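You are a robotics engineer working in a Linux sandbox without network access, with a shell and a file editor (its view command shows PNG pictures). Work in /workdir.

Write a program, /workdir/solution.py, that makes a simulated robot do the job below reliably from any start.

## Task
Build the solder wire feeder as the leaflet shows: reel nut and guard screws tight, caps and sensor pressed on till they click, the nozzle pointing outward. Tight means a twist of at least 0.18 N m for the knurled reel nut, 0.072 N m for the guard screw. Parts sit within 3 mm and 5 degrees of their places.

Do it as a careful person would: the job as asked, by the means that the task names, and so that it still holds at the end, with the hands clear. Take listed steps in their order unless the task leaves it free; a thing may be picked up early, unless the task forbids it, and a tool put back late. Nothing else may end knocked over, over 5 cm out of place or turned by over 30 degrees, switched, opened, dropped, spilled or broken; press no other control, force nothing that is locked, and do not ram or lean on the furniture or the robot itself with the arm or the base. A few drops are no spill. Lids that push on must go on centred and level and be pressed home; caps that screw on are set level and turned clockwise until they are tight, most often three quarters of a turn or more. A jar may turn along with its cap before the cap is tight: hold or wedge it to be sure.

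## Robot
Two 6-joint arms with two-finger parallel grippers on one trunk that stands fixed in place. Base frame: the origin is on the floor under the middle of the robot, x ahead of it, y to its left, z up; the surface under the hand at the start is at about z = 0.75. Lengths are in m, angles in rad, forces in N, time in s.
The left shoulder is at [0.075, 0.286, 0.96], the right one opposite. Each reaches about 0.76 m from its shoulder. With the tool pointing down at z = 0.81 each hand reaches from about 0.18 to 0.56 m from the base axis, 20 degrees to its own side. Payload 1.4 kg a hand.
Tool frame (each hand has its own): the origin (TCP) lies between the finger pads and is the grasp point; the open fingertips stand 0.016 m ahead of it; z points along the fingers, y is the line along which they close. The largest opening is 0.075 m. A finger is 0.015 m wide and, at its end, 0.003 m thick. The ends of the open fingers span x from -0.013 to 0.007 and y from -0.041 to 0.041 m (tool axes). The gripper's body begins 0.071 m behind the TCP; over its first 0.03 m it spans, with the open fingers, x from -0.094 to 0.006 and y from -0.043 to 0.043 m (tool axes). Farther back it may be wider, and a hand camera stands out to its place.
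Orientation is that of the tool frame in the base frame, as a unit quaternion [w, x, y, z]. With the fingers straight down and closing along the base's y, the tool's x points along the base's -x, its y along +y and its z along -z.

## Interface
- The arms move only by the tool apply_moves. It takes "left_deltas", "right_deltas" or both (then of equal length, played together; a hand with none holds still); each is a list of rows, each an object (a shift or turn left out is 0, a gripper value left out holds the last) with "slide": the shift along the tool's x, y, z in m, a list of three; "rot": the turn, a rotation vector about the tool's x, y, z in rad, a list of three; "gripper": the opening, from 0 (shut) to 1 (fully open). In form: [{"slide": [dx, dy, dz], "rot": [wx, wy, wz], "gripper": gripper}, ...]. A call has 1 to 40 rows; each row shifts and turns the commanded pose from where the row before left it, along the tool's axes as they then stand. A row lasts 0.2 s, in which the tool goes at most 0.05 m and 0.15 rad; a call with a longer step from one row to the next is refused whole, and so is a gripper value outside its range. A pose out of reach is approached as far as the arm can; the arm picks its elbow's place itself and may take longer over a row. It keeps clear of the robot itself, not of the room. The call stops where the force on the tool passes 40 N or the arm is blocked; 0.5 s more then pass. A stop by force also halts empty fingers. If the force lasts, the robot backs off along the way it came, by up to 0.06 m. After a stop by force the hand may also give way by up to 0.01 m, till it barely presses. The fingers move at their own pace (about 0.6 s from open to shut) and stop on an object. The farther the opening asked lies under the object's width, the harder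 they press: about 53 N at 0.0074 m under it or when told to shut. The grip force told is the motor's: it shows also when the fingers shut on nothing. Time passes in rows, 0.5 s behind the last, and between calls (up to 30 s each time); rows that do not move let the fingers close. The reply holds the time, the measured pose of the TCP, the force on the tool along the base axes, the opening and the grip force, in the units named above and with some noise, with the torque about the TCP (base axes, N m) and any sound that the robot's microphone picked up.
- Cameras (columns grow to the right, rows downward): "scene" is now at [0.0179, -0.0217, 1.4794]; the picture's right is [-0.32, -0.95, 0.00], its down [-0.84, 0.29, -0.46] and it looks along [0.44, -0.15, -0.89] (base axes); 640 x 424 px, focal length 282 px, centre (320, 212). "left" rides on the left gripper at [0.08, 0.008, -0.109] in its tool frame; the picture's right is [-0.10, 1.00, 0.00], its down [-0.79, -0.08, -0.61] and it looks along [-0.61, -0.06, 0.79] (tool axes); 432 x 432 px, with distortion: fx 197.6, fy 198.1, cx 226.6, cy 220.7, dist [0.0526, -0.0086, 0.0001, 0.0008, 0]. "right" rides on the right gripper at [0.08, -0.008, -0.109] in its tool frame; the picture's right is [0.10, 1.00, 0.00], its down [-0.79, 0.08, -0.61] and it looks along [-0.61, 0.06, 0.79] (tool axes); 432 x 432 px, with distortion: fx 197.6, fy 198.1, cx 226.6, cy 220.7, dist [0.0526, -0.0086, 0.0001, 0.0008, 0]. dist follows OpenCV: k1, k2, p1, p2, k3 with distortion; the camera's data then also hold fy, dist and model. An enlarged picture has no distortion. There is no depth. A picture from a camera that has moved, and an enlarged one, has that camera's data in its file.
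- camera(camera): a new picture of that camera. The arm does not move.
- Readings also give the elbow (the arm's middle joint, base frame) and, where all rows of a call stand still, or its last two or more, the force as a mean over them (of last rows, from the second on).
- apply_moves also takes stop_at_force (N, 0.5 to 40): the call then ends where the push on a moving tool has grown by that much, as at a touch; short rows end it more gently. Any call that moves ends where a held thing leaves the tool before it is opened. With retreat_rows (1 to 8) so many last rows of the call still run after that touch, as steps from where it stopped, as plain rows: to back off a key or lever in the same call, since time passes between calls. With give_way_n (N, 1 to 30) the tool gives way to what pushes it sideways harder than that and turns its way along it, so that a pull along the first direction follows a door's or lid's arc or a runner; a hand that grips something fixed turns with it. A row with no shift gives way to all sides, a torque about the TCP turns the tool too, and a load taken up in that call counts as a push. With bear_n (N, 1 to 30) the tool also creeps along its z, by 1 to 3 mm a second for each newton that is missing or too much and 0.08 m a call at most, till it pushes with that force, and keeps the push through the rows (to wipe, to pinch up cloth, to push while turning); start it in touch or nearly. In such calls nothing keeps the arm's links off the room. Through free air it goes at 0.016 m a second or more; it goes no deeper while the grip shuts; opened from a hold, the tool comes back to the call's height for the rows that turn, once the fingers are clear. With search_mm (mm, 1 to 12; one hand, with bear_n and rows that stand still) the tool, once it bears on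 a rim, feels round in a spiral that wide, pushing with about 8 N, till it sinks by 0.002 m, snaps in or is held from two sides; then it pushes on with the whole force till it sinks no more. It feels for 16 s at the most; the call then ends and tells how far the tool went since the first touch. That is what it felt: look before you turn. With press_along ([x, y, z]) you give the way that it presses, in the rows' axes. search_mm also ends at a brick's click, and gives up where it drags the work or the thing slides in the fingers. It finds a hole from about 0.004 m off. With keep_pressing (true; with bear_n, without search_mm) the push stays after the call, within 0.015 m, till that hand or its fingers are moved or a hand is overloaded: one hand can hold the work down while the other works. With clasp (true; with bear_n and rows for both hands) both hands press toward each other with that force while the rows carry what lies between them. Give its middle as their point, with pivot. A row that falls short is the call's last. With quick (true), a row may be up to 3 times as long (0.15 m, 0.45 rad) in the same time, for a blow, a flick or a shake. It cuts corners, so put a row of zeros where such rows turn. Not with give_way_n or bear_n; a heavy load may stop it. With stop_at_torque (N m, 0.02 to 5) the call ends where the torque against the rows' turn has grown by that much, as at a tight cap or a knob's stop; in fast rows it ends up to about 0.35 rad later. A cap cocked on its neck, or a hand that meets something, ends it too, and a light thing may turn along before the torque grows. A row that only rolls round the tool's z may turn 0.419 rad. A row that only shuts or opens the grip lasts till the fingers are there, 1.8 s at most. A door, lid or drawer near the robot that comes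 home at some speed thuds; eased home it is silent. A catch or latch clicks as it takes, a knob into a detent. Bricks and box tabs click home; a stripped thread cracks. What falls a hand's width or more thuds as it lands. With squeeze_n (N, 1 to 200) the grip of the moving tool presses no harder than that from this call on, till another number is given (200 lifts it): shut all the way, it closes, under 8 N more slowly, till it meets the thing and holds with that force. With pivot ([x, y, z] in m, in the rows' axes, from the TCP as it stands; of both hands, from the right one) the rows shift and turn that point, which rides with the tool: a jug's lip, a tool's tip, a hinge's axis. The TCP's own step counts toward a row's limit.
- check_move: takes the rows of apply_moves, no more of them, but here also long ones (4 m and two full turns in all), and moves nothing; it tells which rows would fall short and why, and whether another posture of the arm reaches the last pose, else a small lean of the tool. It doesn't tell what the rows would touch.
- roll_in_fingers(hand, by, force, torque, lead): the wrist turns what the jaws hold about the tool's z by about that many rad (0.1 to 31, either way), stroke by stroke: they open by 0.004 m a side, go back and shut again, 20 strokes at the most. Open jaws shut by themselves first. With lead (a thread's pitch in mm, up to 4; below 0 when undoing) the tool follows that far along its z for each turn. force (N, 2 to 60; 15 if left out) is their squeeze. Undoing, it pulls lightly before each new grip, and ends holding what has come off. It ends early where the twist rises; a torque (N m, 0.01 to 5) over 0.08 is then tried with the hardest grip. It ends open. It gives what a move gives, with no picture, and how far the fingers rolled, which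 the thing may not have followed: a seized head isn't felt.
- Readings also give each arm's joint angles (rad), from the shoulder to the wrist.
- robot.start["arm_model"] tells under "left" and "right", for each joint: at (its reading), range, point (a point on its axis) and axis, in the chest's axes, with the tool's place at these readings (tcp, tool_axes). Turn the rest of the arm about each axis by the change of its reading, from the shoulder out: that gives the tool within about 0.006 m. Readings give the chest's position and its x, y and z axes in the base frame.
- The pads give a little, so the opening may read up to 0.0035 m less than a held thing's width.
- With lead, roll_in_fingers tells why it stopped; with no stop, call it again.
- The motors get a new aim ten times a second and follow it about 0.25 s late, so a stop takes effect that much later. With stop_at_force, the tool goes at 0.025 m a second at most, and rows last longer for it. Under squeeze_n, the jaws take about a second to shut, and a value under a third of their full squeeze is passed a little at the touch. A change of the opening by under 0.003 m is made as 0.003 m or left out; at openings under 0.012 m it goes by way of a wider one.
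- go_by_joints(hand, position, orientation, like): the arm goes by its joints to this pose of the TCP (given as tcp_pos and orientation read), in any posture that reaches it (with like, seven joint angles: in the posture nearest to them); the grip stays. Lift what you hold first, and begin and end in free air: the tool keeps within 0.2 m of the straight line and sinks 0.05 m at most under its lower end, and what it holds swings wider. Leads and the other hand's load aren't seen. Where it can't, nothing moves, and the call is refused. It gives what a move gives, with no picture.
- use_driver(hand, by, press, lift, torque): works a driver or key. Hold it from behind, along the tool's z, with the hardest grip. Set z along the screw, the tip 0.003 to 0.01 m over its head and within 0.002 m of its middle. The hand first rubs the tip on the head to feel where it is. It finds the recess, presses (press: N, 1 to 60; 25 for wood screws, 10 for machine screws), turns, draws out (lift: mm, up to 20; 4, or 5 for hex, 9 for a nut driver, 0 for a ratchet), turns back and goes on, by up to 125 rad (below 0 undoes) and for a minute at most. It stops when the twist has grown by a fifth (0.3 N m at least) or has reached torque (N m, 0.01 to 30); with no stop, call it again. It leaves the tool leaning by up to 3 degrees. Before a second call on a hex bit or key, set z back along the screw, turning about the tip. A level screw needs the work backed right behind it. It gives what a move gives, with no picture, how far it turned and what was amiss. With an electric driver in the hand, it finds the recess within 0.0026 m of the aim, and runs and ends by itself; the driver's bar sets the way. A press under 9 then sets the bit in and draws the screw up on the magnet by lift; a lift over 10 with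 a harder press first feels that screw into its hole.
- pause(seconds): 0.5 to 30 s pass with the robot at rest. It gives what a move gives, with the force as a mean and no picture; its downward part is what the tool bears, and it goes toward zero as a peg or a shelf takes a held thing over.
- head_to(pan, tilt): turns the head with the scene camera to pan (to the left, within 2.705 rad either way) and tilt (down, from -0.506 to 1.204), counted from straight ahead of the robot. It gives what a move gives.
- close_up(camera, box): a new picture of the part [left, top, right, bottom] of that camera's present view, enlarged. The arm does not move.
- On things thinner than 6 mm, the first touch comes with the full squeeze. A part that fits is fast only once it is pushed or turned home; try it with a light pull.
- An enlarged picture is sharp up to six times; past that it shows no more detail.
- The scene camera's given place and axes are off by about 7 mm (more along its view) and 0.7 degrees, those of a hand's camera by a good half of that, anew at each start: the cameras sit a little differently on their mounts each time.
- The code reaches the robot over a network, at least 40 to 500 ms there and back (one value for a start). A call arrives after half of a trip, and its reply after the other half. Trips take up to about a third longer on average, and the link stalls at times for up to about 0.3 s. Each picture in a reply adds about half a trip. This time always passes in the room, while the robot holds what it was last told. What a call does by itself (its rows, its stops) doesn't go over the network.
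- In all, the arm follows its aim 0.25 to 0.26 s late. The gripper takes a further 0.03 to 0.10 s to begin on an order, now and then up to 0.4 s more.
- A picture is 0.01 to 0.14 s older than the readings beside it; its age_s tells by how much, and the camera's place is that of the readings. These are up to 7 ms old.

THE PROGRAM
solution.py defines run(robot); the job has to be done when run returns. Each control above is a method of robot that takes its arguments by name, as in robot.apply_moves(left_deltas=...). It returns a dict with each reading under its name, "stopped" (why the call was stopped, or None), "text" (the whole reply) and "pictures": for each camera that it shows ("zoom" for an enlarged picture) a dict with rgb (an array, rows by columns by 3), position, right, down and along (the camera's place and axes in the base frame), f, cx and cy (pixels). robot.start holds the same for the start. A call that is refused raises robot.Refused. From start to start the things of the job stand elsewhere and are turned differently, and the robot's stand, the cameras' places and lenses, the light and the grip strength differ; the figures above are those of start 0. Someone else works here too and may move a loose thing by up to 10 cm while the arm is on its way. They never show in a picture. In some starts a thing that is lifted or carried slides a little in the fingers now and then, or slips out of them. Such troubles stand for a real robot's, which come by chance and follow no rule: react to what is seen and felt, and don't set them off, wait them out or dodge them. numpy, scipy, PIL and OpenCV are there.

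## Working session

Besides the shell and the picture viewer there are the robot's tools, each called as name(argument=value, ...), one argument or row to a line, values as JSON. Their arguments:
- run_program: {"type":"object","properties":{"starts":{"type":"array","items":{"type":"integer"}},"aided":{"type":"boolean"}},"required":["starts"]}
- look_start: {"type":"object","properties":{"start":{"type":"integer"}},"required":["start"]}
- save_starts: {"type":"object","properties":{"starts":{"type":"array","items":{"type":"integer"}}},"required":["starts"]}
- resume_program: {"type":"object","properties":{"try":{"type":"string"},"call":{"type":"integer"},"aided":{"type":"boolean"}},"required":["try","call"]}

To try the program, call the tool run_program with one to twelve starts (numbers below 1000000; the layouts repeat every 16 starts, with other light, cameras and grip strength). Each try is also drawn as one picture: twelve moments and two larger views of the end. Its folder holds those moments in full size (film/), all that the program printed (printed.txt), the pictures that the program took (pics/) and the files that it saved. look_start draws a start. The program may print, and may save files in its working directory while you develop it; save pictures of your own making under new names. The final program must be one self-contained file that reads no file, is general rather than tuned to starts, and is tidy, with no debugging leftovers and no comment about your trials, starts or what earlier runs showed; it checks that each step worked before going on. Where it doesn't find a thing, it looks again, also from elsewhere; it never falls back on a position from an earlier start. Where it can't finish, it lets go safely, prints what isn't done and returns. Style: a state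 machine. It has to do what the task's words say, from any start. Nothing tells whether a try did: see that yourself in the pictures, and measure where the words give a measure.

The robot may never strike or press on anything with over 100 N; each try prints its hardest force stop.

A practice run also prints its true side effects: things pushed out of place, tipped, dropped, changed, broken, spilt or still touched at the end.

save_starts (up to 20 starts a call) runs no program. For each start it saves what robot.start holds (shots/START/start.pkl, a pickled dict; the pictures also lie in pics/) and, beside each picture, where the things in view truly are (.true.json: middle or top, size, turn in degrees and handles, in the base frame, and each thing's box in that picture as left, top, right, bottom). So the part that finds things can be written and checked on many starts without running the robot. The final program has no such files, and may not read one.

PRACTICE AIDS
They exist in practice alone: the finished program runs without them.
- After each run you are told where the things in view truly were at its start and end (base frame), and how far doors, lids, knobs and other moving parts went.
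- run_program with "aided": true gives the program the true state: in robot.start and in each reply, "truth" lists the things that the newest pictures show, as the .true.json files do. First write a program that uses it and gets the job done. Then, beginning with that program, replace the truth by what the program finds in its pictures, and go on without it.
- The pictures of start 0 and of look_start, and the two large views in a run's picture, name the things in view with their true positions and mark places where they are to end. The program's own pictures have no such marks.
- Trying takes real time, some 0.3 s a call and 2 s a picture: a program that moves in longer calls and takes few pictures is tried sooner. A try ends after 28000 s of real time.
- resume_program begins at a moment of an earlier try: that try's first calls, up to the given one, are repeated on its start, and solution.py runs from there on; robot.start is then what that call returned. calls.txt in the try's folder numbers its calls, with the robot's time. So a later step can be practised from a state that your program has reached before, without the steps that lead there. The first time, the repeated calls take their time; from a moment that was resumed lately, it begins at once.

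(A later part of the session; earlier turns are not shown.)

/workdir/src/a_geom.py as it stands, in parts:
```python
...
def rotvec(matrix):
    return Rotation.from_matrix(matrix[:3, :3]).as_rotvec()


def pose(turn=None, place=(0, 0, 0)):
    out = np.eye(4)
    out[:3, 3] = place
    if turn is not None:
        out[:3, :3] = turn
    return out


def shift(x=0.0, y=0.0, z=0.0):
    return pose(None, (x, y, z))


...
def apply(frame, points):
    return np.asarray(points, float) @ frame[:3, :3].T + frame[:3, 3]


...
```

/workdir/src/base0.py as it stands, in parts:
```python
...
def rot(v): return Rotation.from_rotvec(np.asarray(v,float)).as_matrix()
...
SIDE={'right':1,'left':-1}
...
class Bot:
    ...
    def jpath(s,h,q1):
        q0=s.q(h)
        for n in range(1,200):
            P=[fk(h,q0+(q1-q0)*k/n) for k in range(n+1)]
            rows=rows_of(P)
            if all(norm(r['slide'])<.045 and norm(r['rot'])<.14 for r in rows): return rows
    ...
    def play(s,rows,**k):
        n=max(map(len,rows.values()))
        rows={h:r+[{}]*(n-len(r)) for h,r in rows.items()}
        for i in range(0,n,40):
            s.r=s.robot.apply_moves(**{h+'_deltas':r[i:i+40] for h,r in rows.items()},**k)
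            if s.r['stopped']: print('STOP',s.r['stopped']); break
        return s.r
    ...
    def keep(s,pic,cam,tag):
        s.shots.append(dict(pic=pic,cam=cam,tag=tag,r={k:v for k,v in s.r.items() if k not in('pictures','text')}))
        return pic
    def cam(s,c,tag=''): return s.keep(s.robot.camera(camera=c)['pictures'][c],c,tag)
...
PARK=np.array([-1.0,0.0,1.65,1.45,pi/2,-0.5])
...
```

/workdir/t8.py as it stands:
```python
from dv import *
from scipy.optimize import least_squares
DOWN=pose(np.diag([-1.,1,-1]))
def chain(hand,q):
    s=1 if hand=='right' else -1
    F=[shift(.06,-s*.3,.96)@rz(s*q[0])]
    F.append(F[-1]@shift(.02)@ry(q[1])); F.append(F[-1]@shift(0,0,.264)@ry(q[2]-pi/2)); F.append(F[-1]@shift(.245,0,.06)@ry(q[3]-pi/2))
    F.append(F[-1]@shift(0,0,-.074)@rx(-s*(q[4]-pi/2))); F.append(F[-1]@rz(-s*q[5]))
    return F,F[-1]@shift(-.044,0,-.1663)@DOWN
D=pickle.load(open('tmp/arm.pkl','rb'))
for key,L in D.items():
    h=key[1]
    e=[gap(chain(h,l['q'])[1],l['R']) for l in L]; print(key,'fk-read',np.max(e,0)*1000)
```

```bash
cd /workdir; cat >> t8.py <<'EOF'
AX=[2,1,1,1,0,2]
def torques(h,q):
    F,T=chain(h,q); s=1 if h=='right' else -1
    masses=[(2,F[1],(0,0,.13),1.0),(3,F[2],(.12,0,.04),.9),(4,F[3],(0,0,-.04),.45),(5,F[4],(0,0,-.02),.35),(6,T,(-.04,0,-.08),.8)]
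    tau=np.zeros(6)
    for j in range(6):
        ax=F[j][:3,AX[j]]*([s,1,1,1,-s,-s][j])
        for k,f,p,m in masses:
            if k>j: tau[j]+=ax@np.cross(apply(f,p)-F[j][:3,3],(0,0,-9.81*m))
    return tau
for key,L in D.items():
    h=key[1]
    L=[l for l in L if l['quality']>.82]
    tau=np.array([torques(h,l['q']) for l in L])
    for name,free in (('offs',[1,0,0,0,0]),('offs+obj',[1,0,0,1,0]),('offs+obj+tool',[1,0,0,1,1]),('offs+flex+obj',[1,1,0,1,0]),('offs+flex+obj+tool',[1,1,0,1,1]),('all',[1,1,1,1,1])):
        sig=np.concatenate([np.full(6,.03*free[0]),np.array([0,.002,.003,.02,.02,.02])*free[1],np.full(6,.005*free[2]),np.array([.001,.001,.0005,.001,.001,.01])*free[3],np.array([.002]*3+[.005]*3)*free[4]])
        def res(x,show=False):
            p=x*sig; out=[]
            for l,t in zip(L,tau):
                T=chain(h,l['q']+p[:6]+p[6:12]*t+p[12:18]*np.tanh(t/.05))[1]@inv(chain(h,l['q'])[1])@l['R']@pose(rot(p[27:30]),p[24:27])
                c=np.array([.454,-.034,.8]); T=shift(*c)@pose(rot(p[21:24]),p[18:21])@shift(*-c)@T
                E=T@inv(l['true'])
                out.append(np.r_[(apply(E,c)-c)*1000,degrees(rotvec(E))])
            out=np.array(out)
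            if show: return out
            return np.r_[(out/[.5,.5,.5,.2,.2,.2]).ravel(),x]
        r=least_squares(res,np.zeros(30),loss='soft_l1'); o=res(r.x,True); p=r.x*sig
        print(key,name,'rms',o.std(0),'off',degrees(p[:6]),'flex',p[6:12]*1000,'bl',degrees(p[12:18]))
    print(o); print(tau)
EOF
export OMP_NUM_THREADS=1 OPENBLAS_NUM_THREADS=1; python t8.py | grep -v '^ *\['; python t8.py | grep '^ *\[' | head -30
```

```text
(15, 'right') fk-read [0.78 2.66]
(15, 'left') fk-read [0.77 2.97]
(31, 'right') fk-read [0.79 2.96]
(31, 'left') fk-read [0.74 3.37]
(15, 'right') offs rms [1.41 2.09 2.65 0.24 0.35 0.14] off [ 1.29 -1.5   1.65 -2.22  1.44  2.6 ] flex [0. 0. 0. 0. 0. 0.] bl [0. 0. 0. 0. 0. 0.]
(15, 'right') offs+obj rms [1.04 2.57 0.73 0.1  0.24 0.15] off [ 0.7   0.17 -0.9  -1.53  1.32  1.61] flex [ 0. -0.  0. -0.  0.  0.] bl [-0.  0.  0. -0.  0.  0.]
(15, 'right') offs+obj+tool rms [0.61 0.81 0.39 0.1  0.19 0.16] off [ 0.36  0.18 -0.13 -2.31  1.26  1.7 ] flex [-0. -0.  0.  0. -0. -0.] bl [ 0.  0. -0. -0. -0.  0.]
(15, 'right') offs+flex+obj rms [1.06 2.24 0.41 0.12 0.31 0.16] off [ 0.65 -0.26  0.8  -1.86  1.31  1.77] flex [ -0.     0.4   -4.36   6.82 -11.91  -0.04] bl [ 0.  0. -0. -0. -0. -0.]
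(15, 'right') offs+flex+obj+tool rms [0.42 0.79 0.25 0.1  0.21 0.16] off [ 0.4  -0.36  0.89 -2.24  1.26  1.64] flex [-0.    0.62 -3.33 11.82  4.96 -0.04] bl [-0. -0.  0. -0.  0. -0.]
(15, 'right') all rms [0.3  0.77 0.26 0.11 0.18 0.15] off [ 0.38 -0.33  0.82 -2.17  1.23  1.71] flex [-0.    0.62 -3.48 14.39 -3.77 -0.02] bl [-0.   -0.01  0.02 -0.08  0.11 -0.  ]
(15, 'left') offs rms [1.22 1.8  1.64 0.26 0.18 0.12] off [ 0.05  1.35 -1.48  2.67  1.68 -0.5 ] flex [0. 0. 0. 0. 0. 0.] bl [0. 0. 0. 0. 0. 0.]
(15, 'left') offs+obj rms [0.73 0.86 0.69 0.25 0.19 0.1 ] off [0.19 0.09 0.51 1.85 1.41 0.04] flex [ 0. -0.  0. -0.  0.  0.] bl [ 0. -0. -0. -0.  0.  0.]
(15, 'left') offs+obj+tool rms [0.42 0.78 0.82 0.24 0.2  0.1 ] off [0.16 0.28 0.4  1.95 1.44 0.05] flex [-0. -0. -0. -0.  0. -0.] bl [ 0. -0.  0. -0. -0. -0.]
(15, 'left') offs+flex+obj rms [0.63 0.83 0.7  0.25 0.22 0.1 ] off [0.18 0.19 0.14 1.91 1.44 0.1 ] flex [-0.   -0.06  0.87 -1.6  -7.98 -0.01] bl [-0. -0.  0. -0. -0. -0.]
(15, 'left') offs+flex+obj+tool rms [0.39 0.77 0.76 0.25 0.19 0.09] off [0.14 0.18 0.06 2.16 1.39 0.08] flex [ 0.    0.05  0.66  2.52 12.81  0.  ] bl [-0. -0.  0.  0. -0. -0.]
(15, 'left') all rms [0.38 0.77 0.76 0.25 0.19 0.09] off [0.14 0.17 0.06 2.16 1.39 0.07] flex [ 0.    0.05  0.66  2.55 12.35  0.  ] bl [-0.    0.    0.   -0.    0.01  0.  ]
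(31, 'right') offs rms [1.1  1.84 2.39 0.41 0.25 0.15] off [ 0.82 -1.6   1.73 -2.21  1.22  1.92] flex [0. 0. 0. 0. 0. 0.] bl [0. 0. 0. 0. 0. 0.]
(31, 'right') offs+obj rms [1.02 1.17 0.98 0.36 0.26 0.15] off [ 0.33 -0.26  0.07 -2.08  1.1   1.31] flex [-0.  0.  0.  0. -0. -0.] bl [-0. -0.  0. -0.  0.  0.]
(31, 'right') offs+obj+tool rms [0.55 0.87 0.98 0.36 0.25 0.15] off [ 0.4  -0.09  0.71 -2.74  1.15  1.44] flex [-0.  0. -0.  0. -0. -0.] bl [-0. -0.  0.  0.  0. -0.]
(31, 'right') offs+flex+obj rms [0.75 1.09 0.71 0.33 0.25 0.15] off [ 0.44 -1.15  2.26 -1.96  1.08  1.2 ] flex [ 0.    1.07 -7.02 16.41  1.3  -0.02] bl [ 0.  0.  0. -0. -0. -0.]
(31, 'right') offs+flex+obj+tool rms [0.53 0.84 0.65 0.34 0.24 0.15] off [ 0.4  -0.63  2.36 -2.58  1.12  1.39] flex [-0.    0.67 -5.99 11.21 -0.51  0.01] bl [ 0.  0.  0. -0.  0.  0.]
(31, 'right') all rms [0.52 0.81 0.65 0.34 0.24 0.15] off [ 0.41 -0.61  2.33 -2.55  1.12  1.44] flex [-0.    0.66 -6.14 12.59 -4.22  0.01] bl [-0.   -0.02  0.04 -0.03  0.05  0.  ]
(31, 'left') offs rms [1.09 1.92 1.62 0.19 0.19 0.1 ] off [ 0.01  1.37 -1.54  2.72  1.77 -0.46] flex [0. 0. 0. 0. 0. 0.] bl [0. 0. 0. 0. 0. 0.]
(31, 'left') offs+obj rms [0.59 0.82 0.48 0.18 0.21 0.07] off [0.18 0.05 0.5  1.97 1.53 0.02] flex [ 0.  0. -0.  0.  0. -0.] bl [-0. -0. -0.  0.  0. -0.]
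(31, 'left') offs+obj+tool rms [0.5  0.8  0.52 0.16 0.19 0.07] off [0.12 0.22 0.56 1.86 1.45 0.02] flex [ 0. -0. -0.  0. -0. -0.] bl [-0.  0.  0.  0.  0.  0.]
(31, 'left') offs+flex+obj rms [0.57 0.79 0.4  0.18 0.21 0.07] off [ 0.17 -0.06  0.18  1.87  1.52  0.11] flex [-0.    0.2   1.06  2.12  0.1   0.06] bl [ 0. -0. -0. -0.  0.  0.]
(31, 'left') offs+flex+obj+tool rms [0.5  0.76 0.44 0.16 0.18 0.06] off [0.1  0.01 0.36 2.03 1.42 0.08] flex [-0.    0.14  0.22  4.46 11.21  0.05] bl [ 0. -0.  0. -0. -0. -0.]
(31, 'left') all rms [0.5  0.76 0.45 0.16 0.18 0.06] off [0.1  0.01 0.34 2.09 1.42 0.08] flex [ 0.    0.13  0.22  4.57 11.82  0.05] bl [-0.    0.    0.01 -0.06 -0.    0.  ]
[[ 0.08  0.06  0.12 -0.05  0.23 -0.02]
 [ 0.21 -0.49  0.07 -0.16 -0.01  0.01]
 [-0.07  0.25  0.19  0.05 -0.15 -0.04]
 [ 0.52 -1.39  0.12 -0.03  0.11 -0.13]
 [ 0.34 -2.05 -0.5  -0.07 -0.03 -0.12]
 [-0.42  0.45 -0.41 -0.12  0.17  0.17]
 [-0.33  0.17  0.1   0.26  0.14  0.11]
 [ 0.44  0.02 -0.32  0.12  0.08 -0.43]
 [-0.19  0.32  0.19  0.05  0.41  0.12]
 [-0.21  0.17  0.4  -0.03 -0.05  0.08]
 [ 0.23 -0.18  0.03  0.04 -0.31  0.1 ]
 [-0.19  0.8  -0.16 -0.1  -0.11 -0.06]]
[[ 0.   10.92  5.23  0.17  0.06  0.  ]
 [ 0.   10.75  5.05  0.03  0.01 -0.  ]
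 [ 0.    8.34  5.09  0.02 -0.   -0.  ]
 [ 0.    9.79  4.95 -0.06  0.23 -0.  ]
 [ 0.    5.55  5.79  0.75 -0.03  0.  ]
 [ 0.   10.96  5.29  0.23  0.08  0.  ]
 [ 0.   10.23  5.04  0.02 -0.04  0.  ]
 [ 0.    8.65  5.22  0.15 -0.29  0.  ]
 [ 0.   11.45  5.    0.17  0.17  0.  ]
 [ 0.    9.65  5.01 -0.05  0.28 -0.  ]
 [ 0.    6.32  5.56  0.53  0.08 -0.  ]
 [ 0.    8.54  5.3   0.28 -0.17 -0.  ]]
[[-0.72 -0.44  0.69 -0.36 -0.16  0.01]
 [-0.88  0.16 -0.16  0.02  0.18 -0.04]
 [ 0.1  -2.1   1.63 -0.19 -0.   -0.13]
 [ 0.28 -0.11  0.95 -0.44 -0.    0.01]
 [ 0.44 -1.51 -1.03 -0.7   0.1  -0.23]
 [-0.26  0.47 -0.37  0.12  0.12 -0.02]
```

```bash
cd /workdir
cat > exp.py <<'EOF'
def main(b,robot):
    b.play({h:b.jpath(h,PARK) for h in SIDE})
    b.r=robot.head_to(pan=-0.2,tilt=0.95)
    p=b.cam('scene','full')
    for j in range(3):
        for i in range(3):
            l,t=80+160*i,70+106*j
            b.keep(robot.close_up(camera='scene',box=[l,t,l+160,t+106])['pictures']['zoom'],'scene','tile')
EOF
cat src/base0.py exp.py > solution.py
```

```text
(no output)
```

run_program(
  starts=[32,33,34,35,36,37,38,39],
)

```text
start 32: the program ran to its end; ended at 11 s after 12 calls; force stops 0; side effects: none; picture: runs/010_start32/film.png
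truly, at the start (base frame, m): feeder chassis middle [0.345, -0.157, 0.806], turned 57.0 degrees; brake disc middle [0.265, 0.023, 0.754], turned 34.0 degrees; solder wire reel middle [0.506, -0.242, 0.768], turned 106.0 degrees; reel collar middle [0.51, -0.09, 0.755], turned -80.0 degrees; drive roller middle [0.202, -0.263, 0.756], turned 149.0 degrees; pinch roller middle [0.199, -0.191, 0.756], turned 81.0 degrees; inlet guide middle [0.296, 0.139, 0.764], turned -72.0 degrees; outlet nozzle middle [0.316, 0.088, 0.764], turned 99.0 degrees; roller guard middle [0.359, -0.509, 0.754], turned -161.0 degrees; knurled reel nut middle [0.421, 0.032, 0.757], turned 78.0 degrees; roller cap middle [0.277, -0.313, 0.755], turned 87.0 degrees; roller cap middle [0.362, -0.398, 0.755], turned 100.0 degrees; wire sensor middle [0.507, 0.018, 0.758], turned 120.0 degrees; guard screw middle [0.318, -0.531, 0.753], turned 127.0 degrees; guard screw middle [0.338, -0.341, 0.753], turned 145.0 degrees; electric cross screwdriver middle [0.514, -0.37, 0.909], turned -90.0 degrees
truly, at the end (base frame, m): feeder chassis middle [0.345, -0.157, 0.806], turned 57.0 degrees; brake disc middle [0.265, 0.023, 0.754], turned 34.0 degrees; solder wire reel middle [0.506, -0.242, 0.768], turned 106.0 degrees; reel collar middle [0.51, -0.09, 0.755], turned -80.0 degrees; drive roller middle [0.202, -0.263, 0.756], turned 149.0 degrees; pinch roller middle [0.199, -0.191, 0.756], turned 81.0 degrees; inlet guide middle [0.296, 0.139, 0.764], turned -72.0 degrees; outlet nozzle middle [0.316, 0.088, 0.764], turned 99.0 degrees; roller guard middle [0.359, -0.509, 0.754], turned -161.0 degrees; knurled reel nut middle [0.421, 0.032, 0.757], turned 78.0 degrees; roller cap middle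 [0.277, -0.313, 0.755], turned 87.0 degrees; roller cap middle [0.362, -0.398, 0.755], turned 100.0 degrees; wire sensor middle [0.507, 0.018, 0.758], turned 120.0 degrees; guard screw middle [0.318, -0.531, 0.753], turned 127.0 degrees; guard screw middle [0.338, -0.341, 0.753], turned 145.0 degrees; cross screwdriver middle [0.515, -0.453, 0.851], turned -90.0 degrees

start 33: the program ran to its end; ended at 10 s after 12 calls; force stops 0; side effects: none; picture: runs/010_start33/film.png
truly, at the start (base frame, m): feeder chassis middle [0.465, -0.18, 0.806], turned 81.0 degrees; brake disc middle [0.677, -0.137, 0.754], turned 67.0 degrees; solder wire reel middle [0.686, 0.119, 0.768], turned -75.0 degrees; reel collar middle [0.35, -0.238, 0.755], turned -167.0 degrees; drive roller middle [0.367, -0.494, 0.756], turned -8.0 degrees; pinch roller middle [0.53, -0.524, 0.756], turned -30.0 degrees; inlet guide middle [0.639, -0.248, 0.764], turned -133.0 degrees; outlet nozzle middle [0.592, -0.033, 0.764], turned -91.0 degrees; roller guard middle [0.435, -0.414, 0.754], turned -90.0 degrees; knurled reel nut middle [0.402, -0.016, 0.757], turned 50.0 degrees; roller cap middle [0.575, -0.54, 0.755], turned -172.0 degrees; roller cap middle [0.72, -0.204, 0.755], turned 130.0 degrees; wire sensor middle [0.459, 0.102, 0.758], turned -141.0 degrees; guard screw middle [0.422, -0.348, 0.753], turned 155.0 degrees; electric cross screwdriver middle [0.664, -0.42, 0.909], turned -90.0 degrees; cross screwdriver middle [0.665, -0.503, 0.851], turned -90.0 degrees
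truly, at the end (base frame, m): feeder chassis middle [0.465, -0.18, 0.806], turned 81.0 degrees; brake disc middle [0.677, -0.137, 0.754], turned 67.0 degrees; solder wire reel middle [0.686, 0.119, 0.768], turned -75.0 degrees; reel collar middle [0.35, -0.238, 0.755], turned -167.0 degrees; drive roller middle [0.367, -0.494, 0.756], turned -8.0 degrees; pinch roller middle [0.53, -0.524, 0.756], turned -30.0 degrees; inlet guide middle [0.639, -0.248, 0.764], turned -133.0 degrees; outlet nozzle middle [0.592, -0.033, 0.764], turned -91.0 degrees; roller guard middle [0.435, -0.414, 0.754], turned -90.0 degrees; knurled reel nut middle [0.402, -0.016, 0.757], turned 50.0 degrees; roller cap middle [0.575, -0.54, 0.755], turned -172.0 degrees; roller cap middle [0.72, -0.204, 0.755], turned 130.0 degrees; wire sensor middle [0.459, 0.102, 0.758], turned -141.0 degrees; guard screw middle [0.422, -0.348, 0.753], turned 155.0 degrees

start 34: the program ran to its end; ended at 7 s after 12 calls; force stops 0; side effects: none; picture: runs/010_start34/film.png
truly, at the start (base frame, m): feeder chassis middle [0.41, -0.144, 0.806], turned -88.0 degrees; brake disc middle [0.234, 0.043, 0.754], turned 33.0 degrees; solder wire reel middle [0.534, -0.147, 0.768], turned 125.0 degrees; reel collar middle [0.303, -0.09, 0.755], turned -42.0 degrees; drive roller middle [0.513, -0.031, 0.756], turned 23.0 degrees; pinch roller middle [0.505, -0.236, 0.756], turned 152.0 degrees; inlet guide middle [0.454, 0.026, 0.764], turned 178.0 degrees; outlet nozzle middle [0.487, 0.081, 0.764], turned -131.0 degrees; roller guard middle [0.31, -0.419, 0.754], turned 0.0 degrees; knurled reel nut middle [0.338, 0.279, 0.757], turned 46.0 degrees; roller cap middle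 [0.295, 0.054, 0.755], turned 21.0 degrees; roller cap middle [0.232, -0.151, 0.755], turned 61.0 degrees; wire sensor middle [0.339, 0.015, 0.758], turned 70.0 degrees; guard screw middle [0.277, -0.039, 0.753], turned 7.0 degrees; guard screw middle [0.377, -0.523, 0.753], turned 53.0 degrees; cross screwdriver middle [0.515, -0.403, 0.851], turned -90.0 degrees
truly, at the end (base frame, m): feeder chassis middle [0.41, -0.144, 0.806], turned -88.0 degrees; brake disc middle [0.234, 0.043, 0.754], turned 33.0 degrees; solder wire reel middle [0.534, -0.147, 0.768], turned 125.0 degrees; reel collar middle [0.303, -0.09, 0.755], turned -42.0 degrees; drive roller middle [0.513, -0.031, 0.756], turned 23.0 degrees; pinch roller middle [0.505, -0.236, 0.756], turned 152.0 degrees; inlet guide middle [0.454, 0.026, 0.764], turned 178.0 degrees; outlet nozzle middle [0.487, 0.081, 0.764], turned -131.0 degrees; roller guard middle [0.31, -0.419, 0.754], turned 0.0 degrees; knurled reel nut middle [0.338, 0.279, 0.757], turned 46.0 degrees; roller cap middle [0.295, 0.054, 0.755], turned 21.0 degrees; roller cap middle [0.232, -0.151, 0.755], turned 61.0 degrees; wire sensor middle [0.339, 0.015, 0.758], turned 70.0 degrees; guard screw middle [0.277, -0.039, 0.753], turned 7.0 degrees; cross screwdriver middle [0.515, -0.403, 0.851], turned -90.0 degrees; electric cross screwdriver middle [0.514, -0.32, 0.909], turned -90.0 degrees

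start 35: the program ran to its end; ended at 6 s after 12 calls; force stops 0; side effects: none; picture: runs/010_start35/film.png
truly, at the start (base frame, m): feeder chassis middle [0.445, -0.145, 0.806], turned -1.0 degrees; brake disc middle [0.354, 0.034, 0.754], turned 12.0 degrees; solder wire reel middle [0.484, 0.037, 0.768], turned 86.0 degrees; reel collar middle [0.359, -0.037, 0.755], turned -1.0 degrees; drive roller middle [0.296, -0.375, 0.756], turned -90.0 degrees; inlet guide middle [0.456, 0.246, 0.764], turned -26.0 degrees; outlet nozzle middle [0.539, 0.154, 0.764], turned 64.0 degrees; roller guard middle [0.241, -0.409, 0.754], turned -5.0 degrees; knurled reel nut middle [0.269, -0.009, 0.757], turned 165.0 degrees; roller cap middle [0.362, -0.265, 0.755], turned -124.0 degrees; roller cap middle [0.422, -0.433, 0.755], turned -102.0 degrees; wire sensor middle [0.368, 0.105, 0.758], turned 51.0 degrees; guard screw middle [0.224, -0.17, 0.753], turned 109.0 degrees; guard screw middle [0.413, 0.051, 0.753], turned 123.0 degrees; electric cross screwdriver middle [0.514, -0.32, 0.909], turned -90.0 degrees; electric cross screwdriver shaft middle [0.515, -0.32, 0.805], turned to -0.0 degrees (shut 0.0, open 360.0)
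truly, at the end (base frame, m): feeder chassis middle [0.445, -0.145, 0.806], turned -1.0 degrees; brake disc middle [0.354, 0.034, 0.754], turned 12.0 degrees; solder wire reel middle [0.484, 0.037, 0.768], turned 86.0 degrees; reel collar middle [0.359, -0.037, 0.755], turned -1.0 degrees; drive roller middle [0.296, -0.375, 0.756], turned -90.0 degrees; pinch roller middle [0.494, -0.229, 0.756], turned 65.0 degrees; inlet guide middle [0.456, 0.246, 0.764], turned -26.0 degrees; outlet nozzle middle [0.539, 0.154, 0.764], turned 64.0 degrees; roller guard middle [0.241, -0.409, 0.754], turned -5.0 degrees; knurled reel nut middle [0.269, -0.009, 0.757], turned 165.0 degrees; roller cap middle [0.362, -0.265, 0.755], turned -124.0 degrees; roller cap middle [0.422, -0.433, 0.755], turned -102.0 degrees; wire sensor middle [0.368, 0.105, 0.758], turned 51.0 degrees; guard screw middle [0.224, -0.17, 0.753], turned 109.0 degrees; guard screw middle [0.413, 0.051, 0.753], turned 123.0 degrees; cross screwdriver middle [0.515, -0.403, 0.851], turned -90.0 degrees
truly, parts that move: electric cross screwdriver shaft turns from 0 (shut) to 360 (open) degrees: -0 at the start, -0 to -0 on the way, -0 at the end

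start 36: the program ran to its end; ended at 7 s after 12 calls; force stops 0; side effects: none; picture: runs/010_start36/film.png
truly, at the start (base frame, m): feeder chassis middle [0.445, -0.212, 0.806], turned -90.0 degrees; brake disc middle [0.309, -0.224, 0.754], turned 178.0 degrees; solder wire reel middle [0.581, -0.057, 0.768], turned 80.0 degrees; reel collar middle [0.442, 0.004, 0.755], turned 77.0 degrees; drive roller middle [0.484, -0.528, 0.756], turned -147.0 degrees; pinch roller middle [0.363, -0.235, 0.756], turned 39.0 degrees; inlet guide middle [0.266, -0.168, 0.764], turned 122.0 degrees; outlet nozzle middle [0.584, -0.273, 0.764], turned -138.0 degrees; roller guard middle [0.382, -0.392, 0.754], turned 85.0 degrees; knurled reel nut middle [0.491, -0.053, 0.757], turned 109.0 degrees; roller cap middle [0.326, -0.285, 0.755], turned 57.0 degrees; wire sensor middle [0.358, -0.023, 0.758], turned 53.0 degrees; guard screw middle [0.581, -0.144, 0.753], turned -45.0 degrees; electric cross screwdriver middle [0.564, -0.42, 0.909], turned -90.0 degrees; cross screwdriver middle [0.565, -0.503, 0.851], turned -90.0 degrees
truly, at the end (base frame, m): feeder chassis middle [0.445, -0.212, 0.806], turned -90.0 degrees; brake disc middle [0.309, -0.224, 0.754], turned 178.0 degrees; solder wire reel middle [0.581, -0.057, 0.768], turned 80.0 degrees; reel collar middle [0.442, 0.004, 0.755], turned 77.0 degrees; drive roller middle [0.484, -0.528, 0.756], turned -147.0 degrees; pinch roller middle [0.363, -0.235, 0.756], turned 39.0 degrees; inlet guide middle [0.266, -0.168, 0.764], turned 122.0 degrees; outlet nozzle middle [0.584, -0.273, 0.764], turned -138.0 degrees; roller guard middle [0.382, -0.392, 0.754], turned 85.0 degrees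; knurled reel nut middle [0.491, -0.053, 0.757], turned 109.0 degrees; roller cap middle [0.326, -0.285, 0.755], turned 57.0 degrees; roller cap middle [0.286, -0.609, 0.755], turned -139.0 degrees; wire sensor middle [0.358, -0.023, 0.758], turned 53.0 degrees; guard screw middle [0.581, -0.144, 0.753], turned -45.0 degrees; electric cross screwdriver middle [0.564, -0.42, 0.909], turned -90.0 degrees; cross screwdriver middle [0.565, -0.503, 0.851], turned -90.0 degrees
truly, parts that move: way bar (green end pushed in: it drives in; red: o slides from -5 (shut) to 5 (open) mm: 5 at the start, 5 to 5 on the way, 5 at the end

start 37: the program ran to its end; ended at 8 s after 12 calls; force stops 0; side effects: none; picture: runs/010_start37/film.png
truly, at the start (base frame, m): feeder chassis middle [0.462, -0.236, 0.806], turned 10.0 degrees; brake disc middle [0.435, -0.023, 0.754], turned 148.0 degrees; solder wire reel middle [0.26, -0.129, 0.768], turned 53.0 degrees; reel collar middle [0.307, -0.284, 0.755], turned -88.0 degrees; drive roller middle [0.295, -0.211, 0.756], turned 140.0 degrees; pinch roller middle [0.341, -0.378, 0.756], turned 52.0 degrees; inlet guide middle [0.486, 0.162, 0.764], turned 148.0 degrees; outlet nozzle middle [0.564, -0.125, 0.764], turned -31.0 degrees; roller guard middle [0.275, -0.545, 0.754], turned -40.0 degrees; knurled reel nut middle [0.413, -0.133, 0.757], turned -163.0 degrees; roller cap middle [0.408, -0.462, 0.755], turned -58.0 degrees; roller cap middle [0.369, -0.424, 0.755], turned -44.0 degrees; wire sensor middle [0.344, -0.134, 0.758], turned 97.0 degrees; electric cross screwdriver middle [0.514, -0.37, 0.909], turned -90.0 degrees; way bar (green end pushed in: it drives in; red: o middle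 [0.509, -0.37, 0.858], slid to 0.005 (shut -0.005, open 0.005); electric cross screwdriver shaft middle [0.515, -0.369, 0.805], turned to -0.0 degrees (shut 0.0, open 360.0)
truly, at the end (base frame, m): feeder chassis middle [0.462, -0.236, 0.806], turned 10.0 degrees; brake disc middle [0.435, -0.023, 0.754], turned 148.0 degrees; solder wire reel middle [0.26, -0.129, 0.768], turned 53.0 degrees; reel collar middle [0.307, -0.284, 0.755], turned -88.0 degrees; drive roller middle [0.295, -0.211, 0.756], turned 140.0 degrees; pinch roller middle [0.341, -0.378, 0.756], turned 52.0 degrees; inlet guide middle [0.486, 0.162, 0.764], turned 148.0 degrees; outlet nozzle middle [0.564, -0.125, 0.764], turned -31.0 degrees; roller guard middle [0.275, -0.545, 0.754], turned -40.0 degrees; knurled reel nut middle [0.413, -0.133, 0.757], turned -163.0 degrees; roller cap middle [0.369, -0.424, 0.755], turned -44.0 degrees; wire sensor middle [0.344, -0.134, 0.758], turned 97.0 degrees; guard screw middle [0.465, -0.118, 0.753], turned -100.0 degrees; cross screwdriver middle [0.515, -0.453, 0.851], turned -90.0 degrees; electric cross screwdriver middle [0.514, -0.37, 0.909], turned -90.0 degrees; way bar (green end pushed in: it drives in; red: o middle [0.509, -0.37, 0.858], slid to 0.005 (shut -0.005, open 0.005)
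truly, parts that move: way bar (green end pushed in: it drives in; red: o slides from -5 (shut) to 5 (open) mm: 5 at the start, 5 to 5 on the way, 5 at the end; electric cross screwdriver shaft turns from 0 (shut) to 360 (open) degrees: -0 at the start, -0 to -0 on the way, -0 at the end

start 38: the program ran to its end; ended at 6 s after 12 calls; force stops 0; side effects: none; picture: runs/010_start38/film.png
truly, at the start (base frame, m): feeder chassis middle [0.56, -0.227, 0.806], turned 125.0 degrees; brake disc middle [0.554, 0.08, 0.754], turned -107.0 degrees; solder wire reel middle [0.44, 0.046, 0.768], turned 127.0 degrees; reel collar middle [0.467, 0.122, 0.755], turned 167.0 degrees; drive roller middle [0.373, -0.179, 0.756], turned 31.0 degrees; pinch roller middle [0.327, -0.286, 0.756], turned -45.0 degrees; inlet guide middle [0.624, -0.033, 0.764], turned 176.0 degrees; outlet nozzle middle [0.667, 0.111, 0.764], turned 169.0 degrees; roller guard middle [0.4, -0.537, 0.754], turned 140.0 degrees; knurled reel nut middle [0.356, -0.115, 0.757], turned -168.0 degrees; roller cap middle [0.412, -0.365, 0.755], turned -82.0 degrees; roller cap middle [0.405, -0.309, 0.755], turned 14.0 degrees; wire sensor middle [0.412, -0.062, 0.758], turned 57.0 degrees; guard screw middle [0.469, -0.487, 0.753], turned 119.0 degrees; guard screw middle [0.562, -0.451, 0.753], turned 154.0 degrees; electric cross screwdriver middle [0.614, -0.42, 0.909], turned -90.0 degrees
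truly, at the end (base frame, m): feeder chassis middle [0.56, -0.227, 0.806], turned 125.0 degrees; brake disc middle [0.554, 0.08, 0.754], turned -107.0 degrees; solder wire reel middle [0.44, 0.046, 0.768], turned 127.0 degrees; reel collar middle [0.467, 0.122, 0.755], turned 167.0 degrees; drive roller middle [0.373, -0.179, 0.756], turned 31.0 degrees; pinch roller middle [0.327, -0.286, 0.756], turned -45.0 degrees; inlet guide middle [0.624, -0.033, 0.764], turned 176.0 degrees; outlet nozzle middle [0.667, 0.111, 0.764], turned 169.0 degrees; roller guard middle [0.4, -0.537, 0.754], turned 140.0 degrees; knurled reel nut middle [0.356, -0.115, 0.757], turned -168.0 degrees; roller cap middle [0.412, -0.365, 0.755], turned -82.0 degrees; roller cap middle [0.405, -0.309, 0.755], turned 14.0 degrees; wire sensor middle [0.412, -0.062, 0.758], turned 57.0 degrees

start 39: the program ran to its end; ended at 6 s after 12 calls; force stops 0; side effects: none; picture: runs/010_start39/film.png
truly, at the start (base frame, m): feeder chassis middle [0.484, -0.067, 0.806], turned 143.0 degrees; brake disc middle [0.399, 0.215, 0.754], turned 147.0 degrees; solder wire reel middle [0.548, 0.122, 0.768], turned -58.0 degrees; reel collar middle [0.535, 0.268, 0.755], turned 63.0 degrees; drive roller middle [0.472, -0.354, 0.756], turned -90.0 degrees; pinch roller middle [0.599, -0.347, 0.756], turned -114.0 degrees; inlet guide middle [0.643, 0.015, 0.764], turned 171.0 degrees; outlet nozzle middle [0.664, -0.036, 0.764], turned 156.0 degrees; roller guard middle [0.551, -0.525, 0.754], turned 90.0 degrees; knurled reel nut middle [0.657, 0.069, 0.757], turned -7.0 degrees; roller cap middle [0.488, -0.272, 0.755], turned -101.0 degrees; roller cap middle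 [0.428, -0.222, 0.755], turned -150.0 degrees; wire sensor middle [0.422, 0.127, 0.758], turned -87.0 degrees; guard screw middle [0.527, -0.354, 0.753], turned -72.0 degrees; cross screwdriver middle [0.665, -0.403, 0.851], turned -90.0 degrees; electric cross screwdriver middle [0.664, -0.32, 0.909], turned -90.0 degrees
truly, at the end (base frame, m): feeder chassis middle [0.484, -0.067, 0.806], turned 143.0 degrees; brake disc middle [0.399, 0.215, 0.754], turned 147.0 degrees; solder wire reel middle [0.548, 0.122, 0.768], turned -58.0 degrees; reel collar middle [0.535, 0.268, 0.755], turned 63.0 degrees; drive roller middle [0.472, -0.354, 0.756], turned -90.0 degrees; pinch roller middle [0.599, -0.347, 0.756], turned -114.0 degrees; inlet guide middle [0.643, 0.015, 0.764], turned 171.0 degrees; outlet nozzle middle [0.664, -0.036, 0.764], turned 156.0 degrees; roller guard middle [0.551, -0.525, 0.754], turned 90.0 degrees; knurled reel nut middle [0.657, 0.069, 0.757], turned -7.0 degrees; roller cap middle [0.488, -0.272, 0.755], turned -101.0 degrees; roller cap middle [0.428, -0.222, 0.755], turned -150.0 degrees; wire sensor middle [0.422, 0.127, 0.758], turned -87.0 degrees; guard screw middle [0.471, -0.222, 0.753], turned 22.0 degrees; guard screw middle [0.527, -0.354, 0.753], turned -72.0 degrees
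```

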